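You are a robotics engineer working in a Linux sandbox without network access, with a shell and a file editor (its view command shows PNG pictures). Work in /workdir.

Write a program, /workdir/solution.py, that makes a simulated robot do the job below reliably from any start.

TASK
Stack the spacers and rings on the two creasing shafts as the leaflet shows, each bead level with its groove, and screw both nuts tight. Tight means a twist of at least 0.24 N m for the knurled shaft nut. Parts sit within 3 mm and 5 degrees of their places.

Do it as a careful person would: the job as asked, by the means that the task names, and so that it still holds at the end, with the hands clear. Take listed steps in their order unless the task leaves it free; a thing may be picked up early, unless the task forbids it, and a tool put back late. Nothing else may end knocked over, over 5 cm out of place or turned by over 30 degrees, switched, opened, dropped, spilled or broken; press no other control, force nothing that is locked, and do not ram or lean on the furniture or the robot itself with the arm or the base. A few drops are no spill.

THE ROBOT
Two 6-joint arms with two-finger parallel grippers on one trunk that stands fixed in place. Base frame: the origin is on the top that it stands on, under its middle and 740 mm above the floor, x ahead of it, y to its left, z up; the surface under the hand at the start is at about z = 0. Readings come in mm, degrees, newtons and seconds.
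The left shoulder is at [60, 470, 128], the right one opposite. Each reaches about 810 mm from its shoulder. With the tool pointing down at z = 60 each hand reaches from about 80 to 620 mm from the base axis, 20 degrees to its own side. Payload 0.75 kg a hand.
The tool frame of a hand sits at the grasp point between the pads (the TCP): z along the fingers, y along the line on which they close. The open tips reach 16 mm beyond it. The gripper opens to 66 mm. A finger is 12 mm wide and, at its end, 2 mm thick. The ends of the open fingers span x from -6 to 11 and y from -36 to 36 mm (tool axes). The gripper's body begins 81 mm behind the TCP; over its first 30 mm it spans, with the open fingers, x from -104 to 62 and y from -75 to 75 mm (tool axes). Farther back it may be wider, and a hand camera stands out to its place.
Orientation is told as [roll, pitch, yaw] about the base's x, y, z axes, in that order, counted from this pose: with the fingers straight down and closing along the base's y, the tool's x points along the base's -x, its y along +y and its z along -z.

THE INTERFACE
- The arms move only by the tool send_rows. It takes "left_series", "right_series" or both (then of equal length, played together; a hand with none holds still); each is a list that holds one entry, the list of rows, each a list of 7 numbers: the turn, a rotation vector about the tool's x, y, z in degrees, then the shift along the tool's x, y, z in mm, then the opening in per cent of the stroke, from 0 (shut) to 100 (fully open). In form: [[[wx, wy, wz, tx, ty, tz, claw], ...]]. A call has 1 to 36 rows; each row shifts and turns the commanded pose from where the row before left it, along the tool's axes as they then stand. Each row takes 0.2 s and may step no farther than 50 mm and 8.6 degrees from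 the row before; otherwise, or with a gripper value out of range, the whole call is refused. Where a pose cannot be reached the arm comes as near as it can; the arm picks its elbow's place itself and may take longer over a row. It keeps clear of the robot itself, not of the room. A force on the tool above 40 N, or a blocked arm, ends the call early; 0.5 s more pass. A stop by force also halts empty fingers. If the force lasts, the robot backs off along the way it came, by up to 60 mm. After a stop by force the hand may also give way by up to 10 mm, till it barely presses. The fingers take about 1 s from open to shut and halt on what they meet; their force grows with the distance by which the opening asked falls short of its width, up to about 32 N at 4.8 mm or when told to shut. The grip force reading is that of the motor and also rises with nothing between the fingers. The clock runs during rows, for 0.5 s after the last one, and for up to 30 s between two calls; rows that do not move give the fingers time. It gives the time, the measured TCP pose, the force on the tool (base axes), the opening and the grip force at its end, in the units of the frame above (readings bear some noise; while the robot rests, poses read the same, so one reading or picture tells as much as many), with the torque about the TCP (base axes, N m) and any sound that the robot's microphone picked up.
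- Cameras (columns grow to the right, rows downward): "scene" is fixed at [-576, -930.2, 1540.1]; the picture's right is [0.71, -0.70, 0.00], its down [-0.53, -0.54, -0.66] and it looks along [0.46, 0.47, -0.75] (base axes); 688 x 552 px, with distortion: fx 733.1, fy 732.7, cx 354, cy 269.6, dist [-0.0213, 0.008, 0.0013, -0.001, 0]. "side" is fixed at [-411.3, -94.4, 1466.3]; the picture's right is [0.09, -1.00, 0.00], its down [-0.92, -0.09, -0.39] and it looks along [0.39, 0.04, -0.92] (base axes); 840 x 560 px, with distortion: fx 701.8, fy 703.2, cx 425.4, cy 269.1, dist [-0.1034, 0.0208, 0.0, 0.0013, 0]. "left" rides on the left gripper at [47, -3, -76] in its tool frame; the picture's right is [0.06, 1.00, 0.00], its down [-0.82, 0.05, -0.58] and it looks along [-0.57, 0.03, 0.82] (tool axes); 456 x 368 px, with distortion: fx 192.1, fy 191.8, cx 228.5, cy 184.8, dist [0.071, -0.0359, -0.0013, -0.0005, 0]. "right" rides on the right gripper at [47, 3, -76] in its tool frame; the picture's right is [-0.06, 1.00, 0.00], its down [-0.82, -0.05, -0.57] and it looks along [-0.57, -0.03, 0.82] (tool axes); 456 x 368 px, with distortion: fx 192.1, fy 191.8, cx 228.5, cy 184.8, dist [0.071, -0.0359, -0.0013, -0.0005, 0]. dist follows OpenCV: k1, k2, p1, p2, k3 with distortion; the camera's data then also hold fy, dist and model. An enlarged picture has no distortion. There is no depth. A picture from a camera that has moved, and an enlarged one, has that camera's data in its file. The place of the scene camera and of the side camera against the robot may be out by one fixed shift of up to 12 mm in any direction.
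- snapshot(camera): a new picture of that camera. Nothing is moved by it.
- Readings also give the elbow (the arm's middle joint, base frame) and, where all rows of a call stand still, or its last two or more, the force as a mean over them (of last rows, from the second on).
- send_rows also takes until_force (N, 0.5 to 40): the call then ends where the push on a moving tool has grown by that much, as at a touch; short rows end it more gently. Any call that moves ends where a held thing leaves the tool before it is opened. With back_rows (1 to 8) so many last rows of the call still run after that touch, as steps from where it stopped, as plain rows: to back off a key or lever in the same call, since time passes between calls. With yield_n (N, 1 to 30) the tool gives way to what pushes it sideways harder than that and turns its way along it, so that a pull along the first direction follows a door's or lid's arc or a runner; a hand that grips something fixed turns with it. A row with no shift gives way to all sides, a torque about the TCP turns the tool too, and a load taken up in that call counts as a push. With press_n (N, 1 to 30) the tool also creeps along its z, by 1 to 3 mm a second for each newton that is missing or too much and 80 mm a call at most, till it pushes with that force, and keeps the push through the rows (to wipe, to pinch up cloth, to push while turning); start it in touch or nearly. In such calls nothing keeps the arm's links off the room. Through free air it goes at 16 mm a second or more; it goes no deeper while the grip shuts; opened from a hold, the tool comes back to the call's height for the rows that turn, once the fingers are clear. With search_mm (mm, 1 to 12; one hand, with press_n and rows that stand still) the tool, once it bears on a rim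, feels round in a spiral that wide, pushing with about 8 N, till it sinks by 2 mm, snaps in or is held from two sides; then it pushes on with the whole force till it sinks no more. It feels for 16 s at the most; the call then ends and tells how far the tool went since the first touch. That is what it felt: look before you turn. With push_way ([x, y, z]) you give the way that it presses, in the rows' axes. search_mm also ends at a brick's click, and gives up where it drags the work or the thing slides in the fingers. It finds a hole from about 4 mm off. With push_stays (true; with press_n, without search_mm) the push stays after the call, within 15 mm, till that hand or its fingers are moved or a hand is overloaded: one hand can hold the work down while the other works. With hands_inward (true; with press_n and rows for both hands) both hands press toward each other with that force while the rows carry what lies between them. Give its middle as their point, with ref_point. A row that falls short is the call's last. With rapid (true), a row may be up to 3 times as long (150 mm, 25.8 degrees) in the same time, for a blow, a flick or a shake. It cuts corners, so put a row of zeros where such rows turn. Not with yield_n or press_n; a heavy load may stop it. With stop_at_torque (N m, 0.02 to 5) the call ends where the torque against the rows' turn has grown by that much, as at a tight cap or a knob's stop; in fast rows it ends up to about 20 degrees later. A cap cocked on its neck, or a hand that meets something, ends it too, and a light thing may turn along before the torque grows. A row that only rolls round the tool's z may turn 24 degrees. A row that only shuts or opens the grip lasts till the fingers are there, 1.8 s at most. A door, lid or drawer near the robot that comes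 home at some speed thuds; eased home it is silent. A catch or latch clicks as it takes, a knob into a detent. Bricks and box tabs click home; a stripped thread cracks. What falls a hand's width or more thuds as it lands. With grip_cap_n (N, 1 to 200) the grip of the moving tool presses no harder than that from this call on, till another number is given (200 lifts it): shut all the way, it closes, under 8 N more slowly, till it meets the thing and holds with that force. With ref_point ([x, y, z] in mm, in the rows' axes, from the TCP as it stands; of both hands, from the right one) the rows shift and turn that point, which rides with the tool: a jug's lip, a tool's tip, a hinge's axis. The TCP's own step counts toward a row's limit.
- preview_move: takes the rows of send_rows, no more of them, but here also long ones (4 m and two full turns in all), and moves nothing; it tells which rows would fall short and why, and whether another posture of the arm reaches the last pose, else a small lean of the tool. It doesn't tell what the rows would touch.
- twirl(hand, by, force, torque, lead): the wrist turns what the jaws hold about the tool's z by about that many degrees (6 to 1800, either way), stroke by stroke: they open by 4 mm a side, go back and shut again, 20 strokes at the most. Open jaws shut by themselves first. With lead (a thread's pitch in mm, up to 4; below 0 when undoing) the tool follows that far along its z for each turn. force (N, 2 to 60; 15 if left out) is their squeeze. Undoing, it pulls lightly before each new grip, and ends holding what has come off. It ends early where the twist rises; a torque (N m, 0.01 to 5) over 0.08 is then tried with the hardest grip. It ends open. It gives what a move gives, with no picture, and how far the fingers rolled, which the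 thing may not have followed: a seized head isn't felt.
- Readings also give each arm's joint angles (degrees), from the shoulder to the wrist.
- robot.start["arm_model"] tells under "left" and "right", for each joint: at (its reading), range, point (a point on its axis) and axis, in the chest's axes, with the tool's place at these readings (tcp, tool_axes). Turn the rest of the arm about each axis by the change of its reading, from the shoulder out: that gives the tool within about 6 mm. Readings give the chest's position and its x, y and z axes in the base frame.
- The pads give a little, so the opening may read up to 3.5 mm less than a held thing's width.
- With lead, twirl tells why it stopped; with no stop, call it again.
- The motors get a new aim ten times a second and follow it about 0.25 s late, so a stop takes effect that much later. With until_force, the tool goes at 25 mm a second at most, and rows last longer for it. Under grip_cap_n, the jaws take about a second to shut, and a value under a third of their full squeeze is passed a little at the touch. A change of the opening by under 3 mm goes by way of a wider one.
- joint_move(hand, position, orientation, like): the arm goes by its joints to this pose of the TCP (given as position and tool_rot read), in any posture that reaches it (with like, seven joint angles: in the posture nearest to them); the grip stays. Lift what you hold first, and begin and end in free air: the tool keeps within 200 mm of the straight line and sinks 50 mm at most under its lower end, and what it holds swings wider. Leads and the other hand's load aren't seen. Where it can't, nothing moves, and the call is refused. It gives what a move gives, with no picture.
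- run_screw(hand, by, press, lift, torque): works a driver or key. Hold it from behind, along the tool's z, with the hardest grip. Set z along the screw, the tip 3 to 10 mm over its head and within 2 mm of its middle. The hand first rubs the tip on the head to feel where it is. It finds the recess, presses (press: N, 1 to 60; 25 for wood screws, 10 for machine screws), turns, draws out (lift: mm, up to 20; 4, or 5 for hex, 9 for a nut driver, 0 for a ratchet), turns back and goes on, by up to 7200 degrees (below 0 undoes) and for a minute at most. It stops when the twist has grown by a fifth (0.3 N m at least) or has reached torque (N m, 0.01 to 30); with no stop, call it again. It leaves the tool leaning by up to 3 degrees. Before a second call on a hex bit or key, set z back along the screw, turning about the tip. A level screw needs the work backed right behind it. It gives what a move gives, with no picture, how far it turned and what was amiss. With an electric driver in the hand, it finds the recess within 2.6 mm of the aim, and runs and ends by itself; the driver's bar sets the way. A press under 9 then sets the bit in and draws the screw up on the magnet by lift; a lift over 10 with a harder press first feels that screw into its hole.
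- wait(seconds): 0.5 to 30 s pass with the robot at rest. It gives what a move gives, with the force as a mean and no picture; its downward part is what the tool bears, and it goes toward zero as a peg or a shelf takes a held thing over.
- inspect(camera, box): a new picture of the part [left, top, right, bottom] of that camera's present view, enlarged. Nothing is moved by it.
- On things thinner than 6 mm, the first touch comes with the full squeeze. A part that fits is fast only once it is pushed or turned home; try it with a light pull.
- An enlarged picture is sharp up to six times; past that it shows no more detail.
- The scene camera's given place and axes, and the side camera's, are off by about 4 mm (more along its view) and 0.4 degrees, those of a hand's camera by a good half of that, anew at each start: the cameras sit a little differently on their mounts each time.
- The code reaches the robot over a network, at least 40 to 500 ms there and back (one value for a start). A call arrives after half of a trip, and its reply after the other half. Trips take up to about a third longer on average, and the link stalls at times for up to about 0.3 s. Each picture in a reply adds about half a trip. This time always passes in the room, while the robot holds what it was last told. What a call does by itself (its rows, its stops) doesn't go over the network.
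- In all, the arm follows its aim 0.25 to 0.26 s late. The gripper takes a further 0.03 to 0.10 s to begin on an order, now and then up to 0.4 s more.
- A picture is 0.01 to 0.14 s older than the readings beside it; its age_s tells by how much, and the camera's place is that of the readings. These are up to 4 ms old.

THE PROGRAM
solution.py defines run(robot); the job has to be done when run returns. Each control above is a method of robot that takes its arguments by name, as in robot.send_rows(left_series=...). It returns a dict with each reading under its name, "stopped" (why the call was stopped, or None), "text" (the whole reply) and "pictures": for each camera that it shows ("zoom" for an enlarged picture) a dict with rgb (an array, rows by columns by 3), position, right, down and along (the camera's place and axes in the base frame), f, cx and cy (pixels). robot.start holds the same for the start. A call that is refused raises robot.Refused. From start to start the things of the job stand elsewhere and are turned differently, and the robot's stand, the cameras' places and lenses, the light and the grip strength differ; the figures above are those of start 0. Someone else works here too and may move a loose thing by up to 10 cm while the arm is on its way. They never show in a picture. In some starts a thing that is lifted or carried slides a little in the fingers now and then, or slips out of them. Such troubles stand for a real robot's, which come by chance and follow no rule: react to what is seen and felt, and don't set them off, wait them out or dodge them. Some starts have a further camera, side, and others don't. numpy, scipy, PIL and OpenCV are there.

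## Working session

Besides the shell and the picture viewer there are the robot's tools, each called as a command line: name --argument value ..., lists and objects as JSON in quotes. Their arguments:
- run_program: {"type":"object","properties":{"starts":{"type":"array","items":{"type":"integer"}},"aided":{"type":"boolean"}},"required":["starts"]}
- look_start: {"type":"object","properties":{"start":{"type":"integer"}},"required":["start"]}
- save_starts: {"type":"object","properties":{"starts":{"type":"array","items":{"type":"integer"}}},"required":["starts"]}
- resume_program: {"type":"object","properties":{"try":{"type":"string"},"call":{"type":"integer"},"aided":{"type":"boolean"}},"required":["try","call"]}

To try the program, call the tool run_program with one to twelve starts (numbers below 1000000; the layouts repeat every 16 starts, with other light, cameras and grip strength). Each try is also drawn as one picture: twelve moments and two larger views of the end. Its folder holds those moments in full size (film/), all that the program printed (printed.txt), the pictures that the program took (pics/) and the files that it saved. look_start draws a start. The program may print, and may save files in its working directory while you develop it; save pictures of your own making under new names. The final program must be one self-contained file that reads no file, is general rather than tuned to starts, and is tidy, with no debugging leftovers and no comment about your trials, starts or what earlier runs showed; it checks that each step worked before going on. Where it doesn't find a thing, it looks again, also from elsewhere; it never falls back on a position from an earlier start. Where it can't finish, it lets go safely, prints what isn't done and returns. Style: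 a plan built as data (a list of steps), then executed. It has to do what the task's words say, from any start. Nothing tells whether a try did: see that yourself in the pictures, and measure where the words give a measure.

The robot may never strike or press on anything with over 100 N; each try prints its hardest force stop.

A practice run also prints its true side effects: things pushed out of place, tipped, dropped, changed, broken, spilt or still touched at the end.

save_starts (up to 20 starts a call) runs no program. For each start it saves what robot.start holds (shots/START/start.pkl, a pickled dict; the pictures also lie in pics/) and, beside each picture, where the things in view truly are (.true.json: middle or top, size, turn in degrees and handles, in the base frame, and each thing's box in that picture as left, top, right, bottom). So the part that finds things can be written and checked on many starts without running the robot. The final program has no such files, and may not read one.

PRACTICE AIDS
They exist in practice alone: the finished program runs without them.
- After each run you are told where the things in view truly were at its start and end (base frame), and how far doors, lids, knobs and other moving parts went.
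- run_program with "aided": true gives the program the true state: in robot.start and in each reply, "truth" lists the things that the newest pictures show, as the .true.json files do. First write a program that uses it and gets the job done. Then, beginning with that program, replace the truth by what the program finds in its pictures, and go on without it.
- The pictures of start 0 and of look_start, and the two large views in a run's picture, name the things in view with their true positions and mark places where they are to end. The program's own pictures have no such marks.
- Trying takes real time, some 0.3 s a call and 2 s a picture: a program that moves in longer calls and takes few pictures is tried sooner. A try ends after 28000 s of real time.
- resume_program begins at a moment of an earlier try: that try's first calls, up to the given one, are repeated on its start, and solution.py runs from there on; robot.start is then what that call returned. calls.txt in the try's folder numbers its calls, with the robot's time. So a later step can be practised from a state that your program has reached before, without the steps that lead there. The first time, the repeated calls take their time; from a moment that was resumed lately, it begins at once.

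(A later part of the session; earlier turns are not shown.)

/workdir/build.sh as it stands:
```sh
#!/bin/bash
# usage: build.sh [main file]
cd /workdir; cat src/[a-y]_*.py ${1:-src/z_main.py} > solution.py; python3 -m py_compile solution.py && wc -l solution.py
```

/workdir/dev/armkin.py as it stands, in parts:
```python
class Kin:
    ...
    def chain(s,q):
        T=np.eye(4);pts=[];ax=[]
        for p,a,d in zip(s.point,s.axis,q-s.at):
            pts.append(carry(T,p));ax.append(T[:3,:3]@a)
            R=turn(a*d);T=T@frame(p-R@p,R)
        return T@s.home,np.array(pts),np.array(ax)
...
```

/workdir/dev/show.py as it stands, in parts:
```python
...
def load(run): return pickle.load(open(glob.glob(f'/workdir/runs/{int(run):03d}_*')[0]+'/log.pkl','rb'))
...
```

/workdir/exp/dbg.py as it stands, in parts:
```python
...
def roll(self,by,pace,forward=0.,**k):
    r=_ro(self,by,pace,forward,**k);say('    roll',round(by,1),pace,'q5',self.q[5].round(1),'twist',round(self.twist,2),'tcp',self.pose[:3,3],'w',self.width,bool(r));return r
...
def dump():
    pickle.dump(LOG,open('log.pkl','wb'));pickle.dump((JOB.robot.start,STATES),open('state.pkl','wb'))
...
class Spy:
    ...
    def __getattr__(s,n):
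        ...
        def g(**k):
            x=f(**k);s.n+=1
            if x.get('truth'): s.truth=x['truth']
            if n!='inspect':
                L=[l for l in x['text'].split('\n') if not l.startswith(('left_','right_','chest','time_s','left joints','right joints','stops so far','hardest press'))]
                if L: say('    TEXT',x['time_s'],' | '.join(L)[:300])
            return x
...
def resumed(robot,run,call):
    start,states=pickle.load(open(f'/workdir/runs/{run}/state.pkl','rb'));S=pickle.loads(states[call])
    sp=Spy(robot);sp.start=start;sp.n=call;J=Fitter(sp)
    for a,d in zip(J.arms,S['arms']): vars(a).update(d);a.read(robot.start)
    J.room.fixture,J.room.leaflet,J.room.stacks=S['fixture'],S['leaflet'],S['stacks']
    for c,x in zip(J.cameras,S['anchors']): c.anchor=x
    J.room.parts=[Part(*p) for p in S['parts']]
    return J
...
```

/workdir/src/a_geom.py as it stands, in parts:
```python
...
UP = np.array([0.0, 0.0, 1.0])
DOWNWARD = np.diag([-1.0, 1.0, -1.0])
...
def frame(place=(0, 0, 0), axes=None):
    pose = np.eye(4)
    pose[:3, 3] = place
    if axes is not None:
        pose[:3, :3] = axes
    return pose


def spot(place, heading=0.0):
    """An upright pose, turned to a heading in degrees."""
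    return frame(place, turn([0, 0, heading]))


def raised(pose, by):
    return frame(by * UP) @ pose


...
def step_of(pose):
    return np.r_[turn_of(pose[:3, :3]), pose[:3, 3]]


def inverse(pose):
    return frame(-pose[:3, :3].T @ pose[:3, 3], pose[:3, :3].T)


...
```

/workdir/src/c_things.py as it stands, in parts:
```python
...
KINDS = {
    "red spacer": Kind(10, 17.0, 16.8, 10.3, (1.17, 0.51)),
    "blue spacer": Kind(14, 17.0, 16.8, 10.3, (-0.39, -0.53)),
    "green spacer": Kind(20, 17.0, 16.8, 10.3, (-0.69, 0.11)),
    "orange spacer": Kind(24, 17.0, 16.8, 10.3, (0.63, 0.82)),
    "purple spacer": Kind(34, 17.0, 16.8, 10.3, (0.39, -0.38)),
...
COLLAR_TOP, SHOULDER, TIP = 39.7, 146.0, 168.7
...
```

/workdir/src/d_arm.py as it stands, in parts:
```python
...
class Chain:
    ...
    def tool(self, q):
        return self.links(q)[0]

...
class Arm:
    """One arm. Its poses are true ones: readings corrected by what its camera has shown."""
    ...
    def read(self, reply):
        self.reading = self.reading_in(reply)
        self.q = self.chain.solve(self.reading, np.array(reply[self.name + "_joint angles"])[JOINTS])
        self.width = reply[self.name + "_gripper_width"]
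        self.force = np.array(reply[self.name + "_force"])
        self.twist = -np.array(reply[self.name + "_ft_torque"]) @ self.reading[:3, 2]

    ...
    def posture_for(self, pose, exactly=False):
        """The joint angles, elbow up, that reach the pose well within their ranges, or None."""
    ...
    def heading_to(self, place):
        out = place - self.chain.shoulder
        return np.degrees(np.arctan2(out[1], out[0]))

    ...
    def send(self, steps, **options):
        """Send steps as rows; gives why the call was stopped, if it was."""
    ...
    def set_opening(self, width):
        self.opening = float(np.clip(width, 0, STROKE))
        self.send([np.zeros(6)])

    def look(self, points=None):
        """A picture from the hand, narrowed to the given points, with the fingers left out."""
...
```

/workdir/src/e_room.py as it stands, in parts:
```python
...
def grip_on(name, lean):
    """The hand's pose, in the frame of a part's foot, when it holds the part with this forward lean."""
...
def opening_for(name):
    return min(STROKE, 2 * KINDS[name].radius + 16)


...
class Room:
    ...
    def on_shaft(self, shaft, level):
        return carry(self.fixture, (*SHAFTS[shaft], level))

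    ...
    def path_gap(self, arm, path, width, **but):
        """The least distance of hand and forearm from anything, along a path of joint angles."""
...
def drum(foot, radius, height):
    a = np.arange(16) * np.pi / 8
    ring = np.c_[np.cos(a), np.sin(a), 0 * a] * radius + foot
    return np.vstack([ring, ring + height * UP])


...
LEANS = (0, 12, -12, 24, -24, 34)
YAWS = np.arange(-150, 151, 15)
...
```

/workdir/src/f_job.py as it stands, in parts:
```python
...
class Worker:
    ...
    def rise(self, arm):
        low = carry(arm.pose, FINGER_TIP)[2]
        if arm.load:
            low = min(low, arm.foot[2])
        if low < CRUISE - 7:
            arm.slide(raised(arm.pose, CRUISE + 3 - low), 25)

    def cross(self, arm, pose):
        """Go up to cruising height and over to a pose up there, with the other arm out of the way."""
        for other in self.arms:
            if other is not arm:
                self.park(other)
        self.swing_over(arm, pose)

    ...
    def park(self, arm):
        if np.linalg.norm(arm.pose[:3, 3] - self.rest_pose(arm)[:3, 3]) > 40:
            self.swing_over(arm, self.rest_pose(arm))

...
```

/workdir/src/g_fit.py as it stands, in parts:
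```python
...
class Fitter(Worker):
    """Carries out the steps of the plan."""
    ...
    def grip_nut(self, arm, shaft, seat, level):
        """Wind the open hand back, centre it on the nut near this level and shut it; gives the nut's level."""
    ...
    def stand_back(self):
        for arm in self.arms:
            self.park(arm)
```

run_program --starts '[0,5]' --aided true

```text
start 0: the program ran to its end; ended at 935 s after 728 calls; force stops 0; side effects: none; picture: runs/015_start0/film.png
truly, at the start (base frame, mm): blue spacer middle [239.0, -414.0, 7.0], turned -42.0 degrees; brass bead ring middle [114.0, 226.0, 7.0], turned -54.0 degrees; silver spacer middle [322.0, 197.0, 21.0], turned 168.0 degrees; brass bead ring middle [240.0, 21.0, 7.0], turned -63.0 degrees; orange spacer middle [29.0, 199.0, 12.0], turned -139.0 degrees; red spacer middle [220.0, -53.0, 5.0], turned -33.0 degrees; black groove ring middle [42.0, -174.0, 11.0], turned -138.0 degrees; purple spacer middle [142.0, -342.0, 17.0], turned 64.0 degrees; black groove ring middle [16.0, -295.0, 11.0], turned -41.0 degrees; green spacer middle [105.0, -263.0, 10.0], turned -148.0 degrees; knurled shaft nut middle [175.0, 335.0, 8.0], turned 127.0 degrees; knurled shaft nut middle [-59.0, -239.0, 8.0], turned -94.0 degrees; rubber feed roller middle [202.0, -685.0, 24.0], turned 180.0 degrees; roller rest middle [165.0, -685.0, 14.0], turned -90.0 degrees; brass glue roller middle [130.0, -691.0, 25.0], turned 180.0 degrees
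truly, at the end (base frame, mm): blue spacer middle [130.0, 20.0, 47.0], turned 82.0 degrees; brass bead ring middle [130.0, 20.0, 61.0], turned -60.0 degrees; silver spacer middle [130.0, 20.0, 89.0], turned 173.0 degrees; brass bead ring middle [130.0, 20.0, 117.0], turned -37.0 degrees; orange spacer middle [130.0, 20.0, 136.0], turned -129.0 degrees; red spacer middle [130.0, -90.0, 45.0], turned -9.0 degrees; black groove ring middle [130.0, -90.0, 61.0], turned -142.0 degrees; purple spacer middle [130.0, -90.0, 89.0], turned 82.0 degrees; black groove ring middle [130.0, -90.0, 117.0], turned -68.0 degrees; green spacer middle [130.0, -90.0, 138.0], turned -150.0 degrees; knurled shaft nut middle [130.0, 20.0, 155.0], turned 164.0 degrees; knurled shaft nut middle [130.0, -90.0, 155.0], turned -139.0 degrees; rubber feed roller middle [202.0, -685.0, 24.0], turned 180.0 degrees; roller rest middle [165.0, -685.0, 14.0], turned -90.0 degrees; brass glue roller middle [130.0, -691.0, 25.0], turned 180.0 degrees
Setback in 'put a blue spacer on the bead shaft': the blue spacer is not in the fingers
Both shafts are stacked and both nuts are tight.

start 5: the program ran to its end; ended at 1012 s after 713 calls; force stops 0; side effects: none; picture: runs/015_start5/film.png
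truly, at the start (base frame, mm): blue spacer middle [360.0, -148.0, 7.0], turned -113.0 degrees; brass bead ring middle [106.0, 308.0, 7.0], turned -157.0 degrees; silver spacer middle [300.0, -35.0, 21.0], turned -111.0 degrees; brass bead ring middle [68.0, 92.0, 7.0], turned 87.0 degrees; orange spacer middle [211.0, 388.0, 12.0], turned 165.0 degrees; red spacer middle [296.0, 77.0, 5.0], turned 40.0 degrees; black groove ring middle [126.0, -162.0, 11.0], turned -28.0 degrees; purple spacer middle [-16.0, -98.0, 17.0], turned 130.0 degrees; black groove ring middle [275.0, -313.0, 11.0], turned -159.0 degrees; green spacer middle [274.0, -152.0, 10.0], turned -96.0 degrees; knurled shaft nut middle [218.0, 241.0, 8.0], turned 57.0 degrees; knurled shaft nut middle [103.0, -317.0, 8.0], turned -58.0 degrees; rubber feed roller middle [252.0, -635.0, 24.0], turned 180.0 degrees; roller rest middle [215.0, -635.0, 14.0], turned -90.0 degrees; brass glue roller middle [180.0, -641.0, 25.0], turned 180.0 degrees; glue trough middle [70.0, -645.0, 14.0], turned -90.0 degrees
truly, at the end (base frame, mm): blue spacer middle [180.0, 70.0, 47.0], turned -84.0 degrees; brass bead ring middle [180.0, 70.0, 117.0], turned -151.0 degrees; silver spacer middle [180.0, 70.0, 89.0], turned -115.0 degrees; brass bead ring middle [180.0, 70.0, 61.0], turned 95.0 degrees; orange spacer middle [180.0, 70.0, 136.0], turned 119.0 degrees; red spacer middle [180.0, -40.0, 45.0], turned -38.0 degrees; black groove ring middle [180.0, -40.0, 117.0], turned -64.0 degrees; purple spacer middle [180.0, -40.0, 89.0], turned 160.0 degrees; black groove ring middle [180.0, -40.0, 61.0], turned -122.0 degrees; green spacer middle [180.0, -40.0, 138.0], turned -34.0 degrees; knurled shaft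 nut middle [180.0, 70.0, 155.0], turned -27.0 degrees; knurled shaft nut middle [180.0, -40.0, 155.0], turned 36.0 degrees; rubber feed roller middle [252.0, -635.0, 24.0], turned 180.0 degrees; roller rest middle [215.0, -635.0, 14.0], turned -90.0 degrees; brass glue roller middle [180.0, -641.0, 25.0], turned 180.0 degrees; leaflet middle [443.0, 127.0, 133.0], turned -87.0 degrees
Both shafts are stacked and both nuts are tight.
```

```bash
cd /workdir
cat > dev/stat.py <<'E'
import sys,re,glob,numpy as np
np.set_printoptions(precision=2,suppress=True,linewidth=200)
for d in sorted(sum((glob.glob(f'/workdir/runs/{int(a):03d}_*') for a in sys.argv[1:]),[])):
    L=open(d+'/trace.txt').read().split('\n');S={}
    for l in L:
        m=re.search(r'#(\d+) (\w+) (\S+) ([\d.]+) (\d+) \[(.*)\] z (\S+)',l)
        if m: S.setdefault(m[2],[]).append((float(m[4]),int(m[1]),m[3],np.array(m[6].split(),float),float(m[7])))
    out=[]
    for k,v in S.items():
        if k=='find_standing_things': continue
        v.sort(key=lambda e:e[0]);z=[e[4] if k=='examine' else e[3][5] for e in v]
        out.append(f"{k[:5]} {v[0][0]}#{v[0][1]}{v[0][2]},{v[1][0]}/{v[len(v)//2][0]}"+(f" z{min(z):.0f}..{max(z):.0f}" if k in('examine','level_of') else ''))
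    tw=[re.search(r'twist (\S+)',L[i-1])[1] for i,l in enumerate(L) if 'slide rise' in l and 'roll' in L[i-1]]
    F=max(float(re.search(r'F \[(.*?)\]',l)[1].split()[2]) for l in L if ' F [' in l)
    print(d.split('/')[-1],' | '.join(out),'| twist',tw,'Fz',F,'feel',sum('feel_for' in l and 'slide' not in l for l in L),'relay',sum(' relay' in l for l in L))
    for l in L:
        if ('TEXT' in l or 'TROUBLE' in l) and 'torque grew' not in l: print('    ',l[:170])
E
python3 dev/stat.py 15; grep -n "tighten" runs/015_start0/trace.txt | head -3; grep -A75 "tighten groove" runs/015_start0/trace.txt | grep -v "slide settle" | cut -c1-150
```

```text
015_start0 sight 0.49#9-,0.51/0.7 | exami 0.62#128knu,0.65/0.78 z-2..2 | check 0.49#93bra,0.54/0.74 | level 0.71#135knu,0.71/0.82 z-1..2 | grip_ 0.44#168knu,0.49/0.61 | twist ['0.42', '0.45'] Fz 11.0 feel 0 relay 0
       59     TEXT 89.2 right hand out of reach, approached as far as the arm can: row 2 (row 2: the arm would meet the robot's body; short by 5.0 mm and 0.0 degrees)
       60     TEXT 90.2 right hand out of reach, approached as far as the arm can: row 2 (row 2: the arm would meet the robot's body; short by 7.0 mm and 0.0 degrees)
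       61     TEXT 91.1 right hand out of reach, approached as far as the arm can: row 2 (row 2: the arm would meet the robot's body; short by 6.0 mm and 0.0 degrees)
       62     TEXT 92.1 right hand out of reach, approached as far as the arm can: row 2 (row 2: the arm would meet the robot's body; short by 6.0 mm and 0.0 degrees)
       64 TROUBLE the blue spacer is not in the fingers
015_start5 sight 0.56#154-,0.57/0.71 | exami 0.61#148knu,0.63/0.75 z-2..2 | check 0.56#127knu,0.6/0.75 | level 0.73#167knu,0.74/0.82 z-0..1 | grip_ 0.48#164knu,0.48/0.64 | twist ['0.43', '0.44'] Fz 16.1 feel 1 relay 0
      619     TEXT 862.8 the right tool went since the first touch: [0.6, -1.2, -9.6] | stopped in row 3 (right hand): it sank and bears again, or is held from two sides; the 
484: 519 tighten bead
581: 640 tighten groove
 640 tighten groove
 642   #159 sight_fixture - 0.62 462 [ 0.2 -0.  -0.1  0.   1.5  0.1] z 0.1
 645     roll -146.2 22 q5 -149.3 twist -0.01 tcp [127.5 -78.6 208.8] w 56.3 False
 646   #160 grip_nut knu 0.62 105 [-0.1  0.  -0.   0.7  2.2 -0.2] z 157.8
 647     slide grip_nut z 166.0 err [1.3 1.9 3.7] [ 0.3  0.8 -0. ] F [-0.7  1.   5.2] w 56.3
 650     roll 299.1 20 q5 149.0 twist 0.06 tcp [126.7 -81.2 162.9] w 34.4 False
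 652     roll -299.3 22 q5 -148.8 twist -0.01 tcp [128.  -81.3 160.7] w 55.6 False
 653   #161 grip_nut knu 0.61 106 [ 0.2  0.1 -0.   0.2  1.1  0.3] z 156.9
 658     roll 299.1 20 q5 149.4 twist 0.06 tcp [126.1 -80.9 164.5] w 34.0 False
 660     roll -299.9 22 q5 -149.5 twist -0.03 tcp [126.9 -82.3 164.2] w 56.1 False
 661   #162 grip_nut knu 0.69 106 [ 0.1 -0.1  0.   0.4  0.2  0.2] z 155.8
 665     roll 299.7 20 q5 149.1 twist 0.02 tcp [125.5 -80.4 164. ] w 34.1 False
 667     roll -299.5 22 q5 -149.3 twist 0.03 tcp [128.8 -79.7 164.4] w 56.3 False
 668   #163 grip_nut knu 0.68 106 [ 0.2 -0.1 -0.  -0.2 -0.1 -0. ] z 154.5
 673     roll 298.3 20 q5 149.3 twist 0.01 tcp [125.4 -80.8 165.6] w 34.3 False
 675     roll -299.5 22 q5 -149.4 twist 0.01 tcp [125.7 -81.5 166.6] w 56.3 False
 676   #164 grip_nut knu 0.63 105 [ 0.1 -0.  -0.  -0.   0.  -0.4] z 152.9
 680     roll 299.9 20 q5 149.3 twist 0.06 tcp [125.5 -79.7 164.6] w 34.4 False
 682     roll -299.5 22 q5 -148.9 twist -0.02 tcp [128.3 -79.3 164.4] w 56.2 False
 683   #165 grip_nut knu 0.55 106 [-0.1  0.1 -0.  -0.1 -0.1 -0.3] z 151.4
 688     roll 298.9 20 q5 149.3 twist 0.08 tcp [125.8 -81.2 165.3] w 34.2 False
 690     roll -299.5 22 q5 -149.3 twist 0.04 tcp [128.6 -83.3 165.9] w 56.1 False
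 691   #166 grip_nut knu 0.5 105 [-0.1  0.  -0.   0.3 -0.  -0.2] z 149.9
 696     roll 299.3 8.5 q5 149.0 twist 0.05 tcp [125.4 -80.5 164.8] w 34.2 False
 698     roll -299.2 22 q5 -149.0 twist 0.0 tcp [129.8 -81.3 164.7] w 56.3 False
 699   #167 grip_nut knu 0.5 105 [-0.   0.   0.  -0.2 -0.  -0.2] z 148.5
 704     TEXT 908.7 stopped in row 10 (right hand): the torque grew by the amount asked; the commanded pose is now the measured one
 704     roll 298.1 8.5 q5 -70.9 twist -0.18 tcp [127.2 -82.6 165.1] w 34.5 True
 706     roll -78.3 22 q5 -150.1 twist -0.03 tcp [126.8 -83.1 165.1] w 56.3 False
 707   #168 grip_nut knu 0.44 106 [ 0.1  0.1  0.  -0.2  0.1 -0.5] z 147.9
 712     roll 1.5 2 q5 -149.8 twist 0.12 tcp [128.5 -79.9 167.6] w 34.5 False
 713     roll 1.5 2 q5 -149.1 twist 0.31 tcp [128.6 -79.8 167.6] w 34.5 False
 714     roll 0.8 2 q5 -148.1 twist 0.33 tcp [128.6 -79.8 167.7] w 34.5 False
 715     roll 0.8 2 q5 -147.5 twist 0.33 tcp [128.7 -79.9 167.7] w 34.5 False
 716     roll 0.8 2 q5 -146.5 twist 0.37 tcp [128.7 -79.9 167.7] w 34.5 False
 717     roll 0.8 2 q5 -146.0 twist 0.28 tcp [128.8 -79.9 167.7] w 34.5 False
 718     roll 0.8 2 q5 -145.2 twist 0.37 tcp [128.8 -80.  167.7] w 34.5 False
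 719     roll 0.8 2 q5 -144.4 twist 0.39 tcp [128.8 -80.  167.7] w 34.5 False
 720     roll 0.8 2 q5 -143.9 twist 0.4 tcp [128.9 -80.  167.7] w 34.5 False
 721     roll 0.8 2 q5 -143.5 twist 0.41 tcp [128.9 -80.1 167.7] w 34.5 False
 722     roll 0.8 2 q5 -142.6 twist 0.45 tcp [128.9 -80.  167.7] w 34.5 False
 724     slide rise z 210.9 err [-1.  -1.4 -4.2] [-0.4 -0.5  0.1] F [ 1.   2.1 -5.5] w 55.1
 726   #169 sight_fixture - 0.64 474 [ 0.2  0.  -0.  -0.8 -3.4  0.2] z 0.2
 727   #170 level_of knu 0.71 98 [ 0.1  0.  -0.  -0.1 -0.1  0.7] z 148.4
```

View /workdir/runs/015_start0/film.png

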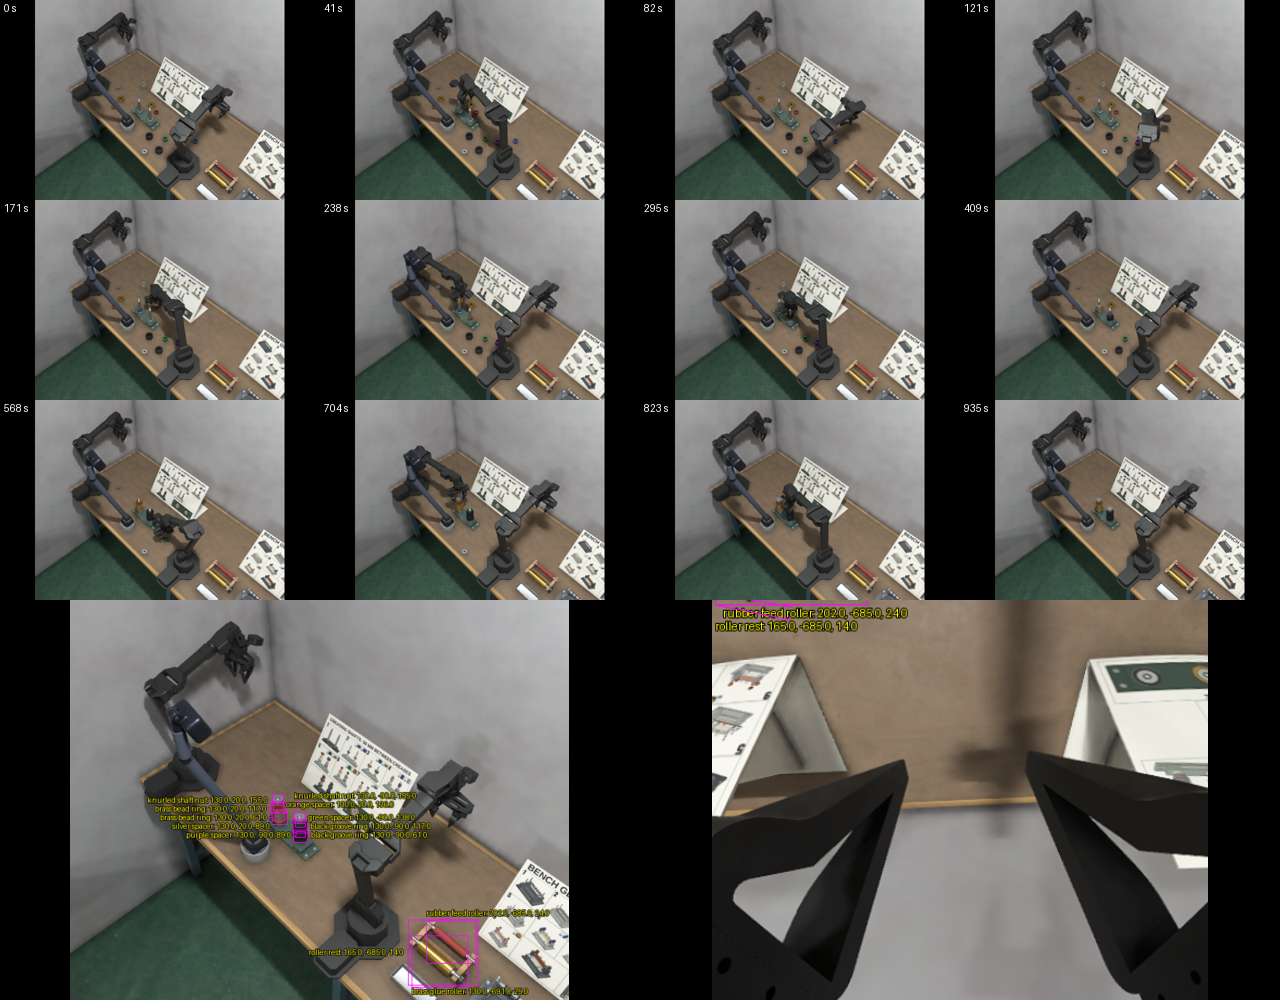

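```bash
cd /workdir; sed -n '/stack blue/,/bring_over/p' runs/015_start0/trace.txt | cut -c1-150 | head -40; cat > exp/e6.py <<'E'
def run(robot):
    J=resumed(robot,'015_start0',727)
    try:
        arm=J.arms[1];shaft='groove';tip=J.room.on_shaft(shaft,TIP)
        def yaw():
            arm.look(drum(tip,30,10));return [t['yaw'] for t in J.robot.truth if 'nut' in t['name'] and np.linalg.norm(np.array(t['centre'])-tip)<30]
        arm.opening=56;J.cross(arm,spot(tip+40*UP,arm.heading_to(tip))@frame(axes=DOWNWARD))
        arm.roll(100,20);arm.roll=lambda *a,_r=arm.roll,**k: None if a[1]==22 else _r(*a,**k)
        J.grip_nut(arm,shaft,147.7,147.7);out=[]
        for i in range(16):
            arm.roll(-1,2);arm.send([np.zeros(6)]*4);out.append((round(float(arm.twist),2),round(float(arm.q[5]),1),*yaw()))
        print(out)
        arm.set_opening(56);J.rise(arm);J.park(arm)
        for P in (spot((239,-414,0),arm.heading_to(np.array((239,-414,0)))-75)@grip_on('blue spacer',24),spot((250,-250,0),30)@grip_on('blue spacer',0),spot((40,-70,0),120)@grip_on('blue spacer',0)):
            ps=[arm.chain.tool(arm.aim)]+[arm.chain.tool(arm.posture_for(raised(P,h))) for h in(200,100,0)]
            r=J.robot.preview_move(right_series=[[[*map(float,step_of(inverse(a)@b)),100.] for a,b in zip(ps,ps[1:])]])
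            print({k:v for k,v in r.items() if not k.startswith(('left_','right_','chest'))})
    except Exception: print(traceback.format_exc()[-300:])
    dump()
E
./build.sh "src/z_main.py exp/dbg.py exp/e6.py"
```

```text
  49 stack blue spacer bead
  49 look_over right [ 237.3 -404.8   -0. ]
  51   #23 parts [('pur', 0.94, 141, -336), ('gre', 0.89, 103, -257), ('blu', 0.89, 238, -408)]
  51 pick blue spacer ('right', 34, 79, 67)
  53     slide pick z 79.4 err [-0.3  1.9 -0.4] [-13.5   8.8   8.8] F [ 1.7 -0.1  4.7] w 50.0
  54   #24 examine blu 0.76 107 [-0.1  0.3  0.   0.5 -2.6 -2.3] z -1.6
  55     slide pick z 34.1 err [0.1 0.  0.5] [-0.5 -0.   0.2] F [ 3.9 -1.8  2.3] w 50.0
  56   #25 examine blu 0.69 108 [ 0.5  0.  -0.   0.3 -0.1 -0.9] z -2.5
  57     slide settle z 31.2 err [ 0.6 -1.1  0.3] [ 0.1 -0.  -0.1] F [0.7 0.  5.1] w 50.0
  58     slide settle z 31.2 err [-0.7  0.1 -0.7] [-0.1 -0.1  0.1] F [ 4.5 -3.6  0.7] w 50.0
  59     TEXT 89.2 right hand out of reach, approached as far as the arm can: row 2 (row 2: the arm would meet the robot's body; short by 5.0 mm and 0
  59     slide pick z 21.0 err [-0.9  0.2  9.4] [-0.1 -0.1  0.1] F [ 3.3 -3.4  0.3] w 50.0
  60     TEXT 90.2 right hand out of reach, approached as far as the arm can: row 2 (row 2: the arm would meet the robot's body; short by 7.0 mm and 0
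  60     slide settle z 18.0 err [-1.   0.2 12.3] [-0.  -0.1  0.1] F [ 3.2 -3.8  0. ] w 50.0
  61     TEXT 91.1 right hand out of reach, approached as far as the arm can: row 2 (row 2: the arm would meet the robot's body; short by 6.0 mm and 0
  61     slide settle z 18.0 err [-1.1  0.3 12.3] [-0.  -0.1  0.1] F [ 3.2 -2.7  0.4] w 50.0
  62     TEXT 92.1 right hand out of reach, approached as far as the arm can: row 2 (row 2: the arm would meet the robot's body; short by 6.0 mm and 0
  62     slide settle z 18.0 err [-1.2  0.4 12.2] [-0.1 -0.1  0.1] F [ 3.1 -3.   0.1] w 50.0
  64     slide pick z 80.0 err [-3.7  0.7 -0.4] [-13.   9.   9.] F [-0.9  1.1 -5.9] w 0.0
  64 TROUBLE the blue spacer is not in the fingers
  64 let_go
  65 release right
  67     slide rise z 210.5 err [ 0.8 -0.2  1.5] [-14.6  10.5  10. ] F [-5.9  0.3 -4.1] w 50.2
  67 stack blue spacer bead
  67 look_over right [ 223.8 -411.4    0. ]
  69   #26 parts [('gre', 0.88, 104, -258), ('pur', 0.87, 141, -337), ('blu', 0.87, 251, -408)]
  69 pick blue spacer ('right', 24, -42, 82)
  71     slide pick z 80.0 err [ 0.6  1.  -0.7] [14.6  9.2 -6.2] F [1.  0.3 4.6] w 50.2
  72   #27 examine blu 0.83 107 [-0.1  0.2 -0.  -0.6  4.2 -2. ] z -1.4
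  73     slide pick z 35.1 err [-0.1 -0.4  0.3] [ 4.4  2.6 -2.1] F [5.5 3.8 0.5] w 50.2
  74   #28 examine blu 0.82 108 [-0.3 -0.  -0.  -0.1  0.6 -0.7] z -2.0
  75     slide settle z 32.4 err [ 0.2 -1.2  0.5] [0.1 0.2 0. ] F [2.  1.2 3.9] w 50.2
  76     slide settle z 32.4 err [ 0.8  0.5 -0.4] [-0.1 -0.2 -0. ] F [1.2 1.3 4.5] w 50.2
  77     slide pick z 21.4 err [-2.   0.4  0.7] [ 0.6  0.3 -0.4] F [3.4 3.8 1. ] w 50.2
  78     slide settle z 18.4 err [-2.2  0.3  3.6] [ 0.6  0.3 -0.4] F [3.7 3.5 1.5] w 50.2
  79     slide settle z 18.4 err [-2.3  0.2  3.5] [ 0.6  0.3 -0.4] F [3.1 3.9 0.9] w 50.2
  80     slide settle z 18.4 err [-2.4  0.1  3.4] [ 0.7  0.3 -0.4] F [2.9 3.1 0.9] w 50.2
  82     slide pick z 71.7 err [-2.  -1.2 -1.9] [12.5  7.5 -5.8] F [-0.7 -0.5 -5.2] w 32.9
  83   #29 check_load blu 0.72 92 [-0.1 -1.  -0.   0.6  0.6 -0.4] z 46.0
  83 bring_over right bead 82.25591332524412
1677 solution.py
```

resume_program --try "015_start0" --call 727 --aided true

```text
start 0: the program ran to its end; ended at 920 s after 1 calls; force stops 0; side effects: none; picture: runs/016_start0/film.png
truly, at the start (base frame, mm): blue spacer middle [239.0, -414.0, 7.0], turned -42.0 degrees; brass bead ring middle [114.0, 226.0, 7.0], turned -54.0 degrees; silver spacer middle [322.0, 197.0, 21.0], turned 168.0 degrees; brass bead ring middle [240.0, 21.0, 7.0], turned -63.0 degrees; orange spacer middle [29.0, 199.0, 12.0], turned -139.0 degrees; red spacer middle [220.0, -53.0, 5.0], turned -33.0 degrees; black groove ring middle [42.0, -174.0, 11.0], turned -138.0 degrees; purple spacer middle [142.0, -342.0, 17.0], turned 64.0 degrees; black groove ring middle [16.0, -295.0, 11.0], turned -41.0 degrees; green spacer middle [105.0, -263.0, 10.0], turned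 -148.0 degrees; knurled shaft nut middle [175.0, 335.0, 8.0], turned 127.0 degrees; knurled shaft nut middle [-59.0, -239.0, 8.0], turned -94.0 degrees; rubber feed roller middle [202.0, -685.0, 24.0], turned 180.0 degrees; roller rest middle [165.0, -685.0, 14.0], turned -90.0 degrees; brass glue roller middle [130.0, -691.0, 25.0], turned 180.0 degrees
truly, at the end (base frame, mm): blue spacer middle [130.0, 20.0, 47.0], turned 82.0 degrees; brass bead ring middle [130.0, 20.0, 61.0], turned -59.0 degrees; silver spacer middle [130.0, 20.0, 89.0], turned 175.0 degrees; brass bead ring middle [130.0, 20.0, 117.0], turned -39.0 degrees; orange spacer middle [130.0, 20.0, 136.0], turned -128.0 degrees; red spacer middle [130.0, -90.0, 45.0], turned -8.0 degrees; black groove ring middle [130.0, -90.0, 61.0], turned -138.0 degrees; purple spacer middle [130.0, -90.0, 89.0], turned 84.0 degrees; black groove ring middle [130.0, -90.0, 117.0], turned -67.0 degrees; green spacer middle [130.0, -90.0, 138.0], turned -149.0 degrees; knurled shaft nut middle [130.0, 20.0, 155.0], turned 68.0 degrees; knurled shaft nut middle [130.0, -90.0, 155.0], turned -140.0 degrees; leaflet middle [424.0, -83.0, 133.0], turned -91.0 degrees
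lution.py", line 1634, in g
    x=f(**k);s.n+=1
    return self._answer()
           ~~~~~~~~~~~~^^
Refused: row 1 steps farther than a row can; nothing moved
```

```bash
cd /workdir; sed -i 's/vars(a).update(d);a.read(robot.start)/vars(a).update(d);a.read(robot.start);a.aim=a.q+SAG/' exp/dbg.py; ./build.sh "src/z_main.py exp/dbg.py exp/e6.py"
```

```text
1677 solution.py
```

resume_program --try "015_start0" --call 727 --aided true

```text
start 0: the program ran to its end; ended at 973 s after 60 calls; force stops 0; side effects: none; picture: runs/017_start0/film.png
truly, at the start (base frame, mm): blue spacer middle [239.0, -414.0, 7.0], turned -42.0 degrees; brass bead ring middle [114.0, 226.0, 7.0], turned -54.0 degrees; silver spacer middle [322.0, 197.0, 21.0], turned 168.0 degrees; brass bead ring middle [240.0, 21.0, 7.0], turned -63.0 degrees; orange spacer middle [29.0, 199.0, 12.0], turned -139.0 degrees; red spacer middle [220.0, -53.0, 5.0], turned -33.0 degrees; black groove ring middle [42.0, -174.0, 11.0], turned -138.0 degrees; purple spacer middle [142.0, -342.0, 17.0], turned 64.0 degrees; black groove ring middle [16.0, -295.0, 11.0], turned -41.0 degrees; green spacer middle [105.0, -263.0, 10.0], turned -148.0 degrees; knurled shaft nut middle [175.0, 335.0, 8.0], turned 127.0 degrees; knurled shaft nut middle [-59.0, -239.0, 8.0], turned -94.0 degrees; rubber feed roller middle [202.0, -685.0, 24.0], turned 180.0 degrees; roller rest middle [165.0, -685.0, 14.0], turned -90.0 degrees; brass glue roller middle [130.0, -691.0, 25.0], turned 180.0 degrees
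truly, at the end (base frame, mm): brass bead ring middle [130.0, 20.0, 61.0], turned -59.0 degrees; silver spacer middle [130.0, 20.0, 89.0], turned 175.0 degrees; brass bead ring middle [130.0, 20.0, 117.0], turned -39.0 degrees; orange spacer middle [130.0, 20.0, 136.0], turned -128.0 degrees; black groove ring middle [130.0, -90.0, 61.0], turned -133.0 degrees; purple spacer middle [130.0, -90.0, 89.0], turned 91.0 degrees; black groove ring middle [130.0, -90.0, 117.0], turned -58.0 degrees; green spacer middle [130.0, -90.0, 138.0], turned -138.0 degrees; knurled shaft nut middle [130.0, 20.0, 155.0], turned 68.0 degrees; knurled shaft nut middle [130.0, -90.0, 155.0], turned -125.0 degrees; rubber feed roller middle [202.0, -685.0, 24.0], turned 180.0 degrees; roller rest middle [165.0, -685.0, 14.0], turned -90.0 degrees; brass glue roller middle [130.0, -691.0, 25.0], turned 180.0 degrees
[(-0.12, 96.1, -140.0), (-0.21, 95.0, -139.0), (-0.22, 94.3, -138.0), (-0.24, 93.4, -137.0), (-0.18, 92.4, -136.0), (-0.19, 91.3, -135.0), (-0.16, 90.1, -134.0), (-0.16, 89.1, -133.0), (-0.2, 88.2, -132.0), (-0.22, 87.2, -131.0), (-0.2, 86.0, -130.0), (-0.16, 84.8, -129.0), (-0.15, 83.9, -128.0), (-0.17, 82.6, -127.0), (-0.14, 81.8, -126.0), (-0.12, 80.5, -125.0)]
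le "solution.py", line 1674, in run
    r=J.robot.preview_move(right_series=[[[*map(float,step_of(inverse(a)@b)),100.] for a,b in zip(ps,ps[1:])]])
  File "solution.py", line 1638, in g
    if L: say('    TEXT',x['time_s'],' | '.join(L)[:300])
                         ~^^^^^^^^^^
KeyError: 'time_s'
```

```bash
cd /workdir; sed -i "s/if n!='inspect':/if n not in('inspect','preview_move'):/" exp/dbg.py; python3 - <<'E'
p='exp/e6.py';s=open(p).read()
old=s[s.index('        for i in range(16):'):s.index('        arm.set_opening(56)')]
s=s.replace(old,'''        def go(n,by):
            out=[];q0=arm.q[5]
            for i in range(n):
                arm.roll(by,2);arm.send([np.zeros(6)]*4);out.append(f'{arm.twist:.2f}/{arm.q[5]-q0:.0f}/{yaw()[0]:.0f}')
                if arm.twist>.6: break
            print(*out)
        go(12,-5)
        go(8,5);J.grip_nut(arm,shaft,147.7,147.7)
        go(30,2);J.grip_nut(arm,shaft,147.7,147.7)
        go(8,-1.5)
''')
open(p,'w').write(s)
E
./build.sh "src/z_main.py exp/dbg.py exp/e6.py"
```

```text
1684 solution.py
```

resume_program --try "015_start0" --call 727 --aided true

```text
start 0: the program ran to its end; ended at 1077 s after 193 calls; force stops 0; side effects: none; picture: runs/018_start0/film.png
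truly, at the start (base frame, mm): blue spacer middle [239.0, -414.0, 7.0], turned -42.0 degrees; brass bead ring middle [114.0, 226.0, 7.0], turned -54.0 degrees; silver spacer middle [322.0, 197.0, 21.0], turned 168.0 degrees; brass bead ring middle [240.0, 21.0, 7.0], turned -63.0 degrees; orange spacer middle [29.0, 199.0, 12.0], turned -139.0 degrees; red spacer middle [220.0, -53.0, 5.0], turned -33.0 degrees; black groove ring middle [42.0, -174.0, 11.0], turned -138.0 degrees; purple spacer middle [142.0, -342.0, 17.0], turned 64.0 degrees; black groove ring middle [16.0, -295.0, 11.0], turned -41.0 degrees; green spacer middle [105.0, -263.0, 10.0], turned -148.0 degrees; knurled shaft nut middle [175.0, 335.0, 8.0], turned 127.0 degrees; knurled shaft nut middle [-59.0, -239.0, 8.0], turned -94.0 degrees; rubber feed roller middle [202.0, -685.0, 24.0], turned 180.0 degrees; roller rest middle [165.0, -685.0, 14.0], turned -90.0 degrees; brass glue roller middle [130.0, -691.0, 25.0], turned 180.0 degrees
truly, at the end (base frame, mm): brass bead ring middle [130.0, 20.0, 61.0], turned -59.0 degrees; silver spacer middle [130.0, 20.0, 89.0], turned 175.0 degrees; brass bead ring middle [130.0, 20.0, 117.0], turned -39.0 degrees; orange spacer middle [130.0, 20.0, 136.0], turned -128.0 degrees; black groove ring middle [130.0, -90.0, 61.0], turned -143.0 degrees; purple spacer middle [130.0, -90.0, 89.0], turned 78.0 degrees; black groove ring middle [130.0, -90.0, 117.0], turned -75.0 degrees; green spacer middle [130.0, -90.0, 138.0], turned -159.0 degrees; knurled shaft nut middle [130.0, 20.0, 155.0], turned 68.0 degrees; knurled shaft nut middle [130.0, -90.0, 155.0], turned -151.0 degrees; rubber feed roller middle [202.0, -685.0, 24.0], turned 180.0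 degrees; roller rest middle [165.0, -685.0, 14.0], turned -90.0 degrees; brass glue roller middle [130.0, -691.0, 25.0], turned 180.0 degrees
.0, 191.0], 'yaw': 180.0, 'tilt': 90, 'foot_top_z': [0.0, 50.0]}], 'pictures': {}}
{'stopped': None, 'text': "right hand would fall short: row 3 (row 3: the arm would meet the robot's body; short by 100.0 mm and 2.0 degrees; no clear posture reaches the last pose from here; it does with the tool turned by [4.0, 14.0, 0.0] degrees about the base axes)", 'right hand would fall short': "row 3 (row 3: the arm would meet the robot's body; short by 100.0 mm and 2.0 degrees; no clear posture reaches the last pose from here; it does with the tool turned by [4.0, 14.0, 0.0] degrees about the base axes)", 'truth': [{'name': 'brass bead ring', 'centre': [130.0, 20.0, 61.0], 'size': [53.0, 53.0, 14.0], 'yaw': -59.0, 'tilt': 0, 'foot_top_z': [54.0, 68.0]}, {'name': 'silver spacer', 'centre': [130.0, 20.0, 89.0], 'size': [34.0, 34.0, 42.0], 'yaw': 175.0, 'tilt': 0, 'foot_top_z': [68.0, 110.0]}, {'name': 'brass bead ring', 'centre': [130.0, 20.0, 117.0], 'size': [53.0, 53.0, 14.0], 'yaw': -39.0, 'tilt': 0, 'foot_top_z': [110.0, 124.0]}, {'name': 'orange spacer', 'centre': [130.0, 20.0, 136.0], 'size': [34.0, 34.0, 24.0], 'yaw': -128.0, 'tilt': 0, 'foot_top_z': [124.0, 148.0]}, {'name': 'black groove ring', 'centre': [130.0, -90.0, 61.0], 'size': [50.0, 50.0, 22.0], 'yaw': -143.0, 'tilt': 0, 'foot_top_z': [50.0, 72.0]}, {'name': 'purple spacer', 'centre': [130.0, -90.0, 89.0], 'size': [34.0, 34.0, 34.0], 'yaw': 78.0, 'tilt': 0, 'foot_top_z': [72.0, 106.0]}, {'name': 'black groove ring', 'centre': [130.0, -90.0, 117.0], 'size': [50.0, 50.0, 22.0], 'yaw': -75.0, 'tilt': 0, 'foot_top_z': [106.0, 128.0]}, {'name': 'green spacer', 'centre': [130.0, -90.0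, 138.0], 'size': [34.0, 34.0, 20.0], 'yaw': -159.0, 'tilt': 0, 'foot_top_z': [128.0, 148.0]}, {'name': 'knurled shaft nut', 'centre': [130.0, 20.0, 155.0], 'size': [36.0, 36.0, 15.0], 'yaw': 68.0, 'tilt': 0, 'foot_top_z': [148.0, 163.0]}, {'name': 'knurled shaft nut', 'centre': [130.0, -90.0, 155.0], 'size': [36.0, 36.0, 15.0], 'yaw': -151.0, 'tilt': 0, 'foot_top_z': [148.0, 163.0]}, {'name': 'rubber feed roller', 'centre': [202.0, -685.0, 24.0], 'size': [24.0, 24.0, 180.0], 'yaw': 180.0, 'tilt': 90, 'foot_top_z': [10.0, 38.0]}, {'name': 'roller rest', 'centre': [165.0, -685.0, 14.0], 'size': [172.0, 108.0, 28.0], 'yaw': -90.0, 'tilt': 0, 'foot_top_z': [0.0, 28.0]}, {'name': 'brass glue roller', 'centre': [130.0, -691.0, 25.0], 'size': [42.0, 42.0, 191.0], 'yaw': 180.0, 'tilt': 90, 'foot_top_z': [0.0, 50.0]}], 'pictures': {}}
```

```bash
cd /workdir; cut -c1-520 runs/018_start0/printed.txt
```

```text
-0.32/-4/-138 -0.21/-9/-137 -0.13/-15/-137 -0.27/-19/-135 -0.27/-24/-130 -0.16/-29/-125 -0.15/-35/-120 -0.14/-40/-115 -0.12/-45/-110 -0.08/-50/-104 -0.10/-55/-99 -0.10/-60/-94
0.09/4/-98 0.09/9/-103 0.07/14/-108 0.06/19/-113 0.09/24/-118 0.16/28/-123 0.18/33/-128 0.23/38/-132
0.22/1/-133 0.23/2/-135 0.28/4/-137 0.33/6/-138 0.35/8/-140 0.40/9/-142 0.43/11/-143 0.48/13/-144 0.58/15/-146 0.52/16/-147 0.50/19/-148 0.46/21/-149 0.48/23/-150 0.42/25/-150 0.45/27/-151 0.44/29/-151 0.17/33/-152 0.37/34/-152 0.26/36/-152 0.24/38/-152 0.29/40/-152 0.36/42/-152 0.41/43/-153 0.50/45/-153 0.51/47/-153 0.23/51/-153 0.44/51/-154 0.75/52/-154
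-0.10/-1/-154 -0.10/-2/-154 -0.19/-3/-154 -0.22/-5/-154 -0.26/-6/-153 -0.37/-7/-153 -0.38/-8/-152 -0.43/-9/-151
{'stopped': None, 'text': "right hand would fall short: row 3 (row 3: the arm would meet the robot's body; short by 4.0 mm and 1.0 degrees; no clear posture reaches the last pose from here; it does with the tool turned by [-7.0, 12.0, -5.0] degrees about the base axes)", 'right hand would fall short': "row 3 (row 3: the arm would meet the robot's body; short by 4.0 mm and 1.0 degrees; no clear posture reaches the last pose from here; it does with the tool turned by [-7.0, 12.0, -5.0] degrees about the base axes)", 
{'stopped': None, 'text': 'every row is in reach', 'every row is in reach': '', 'truth': [{'name': 'brass bead ring', 'centre': [130.0, 20.0, 61.0], 'size': [53.0, 53.0, 14.0], 'yaw': -59.0, 'tilt': 0, 'foot_top_z': [54.0, 68.0]}, {'name': 'silver spacer', 'centre': [130.0, 20.0, 89.0], 'size': [34.0, 34.0, 42.0], 'yaw': 175.0, 'tilt': 0, 'foot_top_z': [68.0, 110.0]}, {'name': 'brass bead ring', 'centre': [130.0, 20.0, 117.0], 'size': [53.0, 53.0, 14.0], 'yaw': -39.0, 'tilt': 0, 'foot_top_z': [110.0, 124.0]}, {'nam
{'stopped': None, 'text': "right hand would fall short: row 3 (row 3: the arm would meet the robot's body; short by 100.0 mm and 2.0 degrees; no clear posture reaches the last pose from here; it does with the tool turned by [4.0, 14.0, 0.0] degrees about the base axes)", 'right hand would fall short': "row 3 (row 3: the arm would meet the robot's body; short by 100.0 mm and 2.0 degrees; no clear posture reaches the last pose from here; it does with the tool turned by [4.0, 14.0, 0.0] degrees about the base axes)", 
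```

```bash
cd /workdir
cat > exp/e7.py <<'E'
def run(robot):
    J=Fitter(robot);J.stand_back();rng=np.random.default_rng(1);D=[]
    J.room.fixture=frame((330,15,0));J.room.gaps0=J.room.gaps
    while len(D)<900:
        arm=J.arms[len(D)%2]
        if rng.random()<.5:
            a=np.radians(rng.uniform(-20,125))*-arm.side;r=rng.uniform(125,260);p=arm.chain.shoulder*(1,1,0)+r*np.array([np.cos(a),np.sin(a),0])
        else: p=np.array([rng.uniform(-90,130),arm.side*rng.uniform(-40,200),0])
        name=rng.choice(list(KINDS));P=spot(p,arm.heading_to(p)+rng.choice(YAWS))@grip_on(name,rng.choice(LEANS))
        qs=[arm.posture_for(raised(P,h),h==0) for h in np.linspace(190,0,4)]
        if any(q is None for q in qs): continue
        g=J.room.path_gap(arm,qs,opening_for(name))
        if g<-3 or g>70: continue
        ps=[arm.chain.tool(q) for q in [arm.aim]+list(np.linspace(arm.q,qs[0],4)[1:])+qs[1:]]
        r=robot.preview_move(**{arm.name+'_series':[[[*map(float,step_of(inverse(a)@b)),100*opening_for(name)/66] for a,b in zip(ps,ps[1:])]]})
        D.append((arm.name,name,P,qs,g,r['text']))
    pickle.dump((robot.start,D),open('probe.pkl','wb'))
E
./build.sh "src/z_main.py exp/dbg.py exp/e7.py"
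```

```text
1675 solution.py
```

run_program --starts '[3]' --aided true

```text
start 3: the program ran to its end; ended at 175 s after 902 calls; force stops 0; side effects: none; picture: runs/019_start3/film.png
truly, at the start (base frame, mm): blue spacer middle [93.0, -106.0, 7.0], turned 107.0 degrees; brass bead ring middle [282.0, 118.0, 7.0], turned -143.0 degrees; silver spacer middle [235.0, 250.0, 21.0], turned -55.0 degrees; brass bead ring middle [75.0, 84.0, 7.0], turned -38.0 degrees; orange spacer middle [282.0, 21.0, 12.0], turned -41.0 degrees; red spacer middle [305.0, 256.0, 5.0], turned -87.0 degrees; black groove ring middle [365.0, -297.0, 11.0], turned 145.0 degrees; purple spacer middle [157.0, -150.0, 17.0], turned -140.0 degrees; black groove ring middle [273.0, -181.0, 11.0], turned 120.0 degrees; green spacer middle [238.0, -252.0, 10.0], turned -160.0 degrees; knurled shaft nut middle [100.0, 227.0, 8.0], turned 33.0 degrees; knurled shaft nut middle [33.0, -167.0, 8.0], turned -53.0 degrees; rubber feed roller middle [252.0, -635.0, 24.0], turned 180.0 degrees; roller rest middle [215.0, -635.0, 14.0], turned -90.0 degrees; brass glue roller middle [180.0, -641.0, 25.0], turned 180.0 degrees; glue trough middle [70.0, -645.0, 14.0], turned -90.0 degrees
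truly, at the end (base frame, mm): blue spacer middle [93.0, -106.0, 7.0], turned 107.0 degrees; brass bead ring middle [282.0, 118.0, 7.0], turned -143.0 degrees; silver spacer middle [235.0, 250.0, 21.0], turned -55.0 degrees; brass bead ring middle [75.0, 84.0, 7.0], turned -38.0 degrees; orange spacer middle [282.0, 21.0, 12.0], turned -41.0 degrees; red spacer middle [305.0, 256.0, 5.0], turned -87.0 degrees; black groove ring middle [365.0, -297.0, 11.0], turned 145.0 degrees; purple spacer middle [157.0, -150.0, 17.0], turned -140.0 degrees; black groove ring middle [273.0, -181.0, 11.0], turned 120.0 degrees; green spacer middle [238.0, -252.0, 10.0], turned -160.0 degrees; knurled shaft nut middle [100.0, 227.0, 8.0], turned 33.0 degrees; knurled shaft nut middle [33.0, -167.0, 8.0], turned -53.0 degrees; rubber feed roller middle [252.0, -635.0, 24.0], turned 180.0 degrees; roller rest middle [215.0, -635.0, 14.0], turned -90.0 degrees; brass glue roller middle [180.0, -641.0, 25.0], turned 180.0 degrees; leaflet middle [458.0, 117.0, 133.0], turned -84.0 degrees
```

```bash
cd /workdir/dev; cat > t9.py <<'E'
from common import *
import re
S,D=pickle.load(open('../runs/019_start3/probe.pkl','rb'))
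class F: start=S
arms={n:Arm(F,n) for n in('left','right')}
from collections import Counter
print(Counter(re.sub(r'[-\d.]+','',d[5].split('(')[-1].split(';')[0]) for d in D))
for nm,near in(('base',lambda P:abs(P[1,3])>230),('mast',lambda P:abs(P[1,3])<=230)):
    E=[d for d in D if near(d[2])]
    print(nm,[(lo,sum('short' in d[5] for d in E if lo<=d[4]<lo+6),sum(1 for d in E if lo<=d[4]<lo+6)) for lo in range(-3,70,6)])
E
python3 t9.py
```

```text
Counter({'every row is in reach': 835, "row : the arm would meet the robot's body": 65})
base [(-3, 5, 7), (3, 7, 14), (9, 5, 16), (15, 8, 18), (21, 6, 24), (27, 7, 36), (33, 5, 41), (39, 0, 28), (45, 0, 80), (51, 0, 31), (57, 0, 94), (63, 0, 31), (69, 0, 2)]
mast [(-3, 13, 39), (3, 3, 35), (9, 3, 50), (15, 1, 44), (21, 1, 19), (27, 1, 37), (33, 0, 35), (39, 0, 32), (45, 0, 53), (51, 0, 29), (57, 0, 76), (63, 0, 28), (69, 0, 1)]
```

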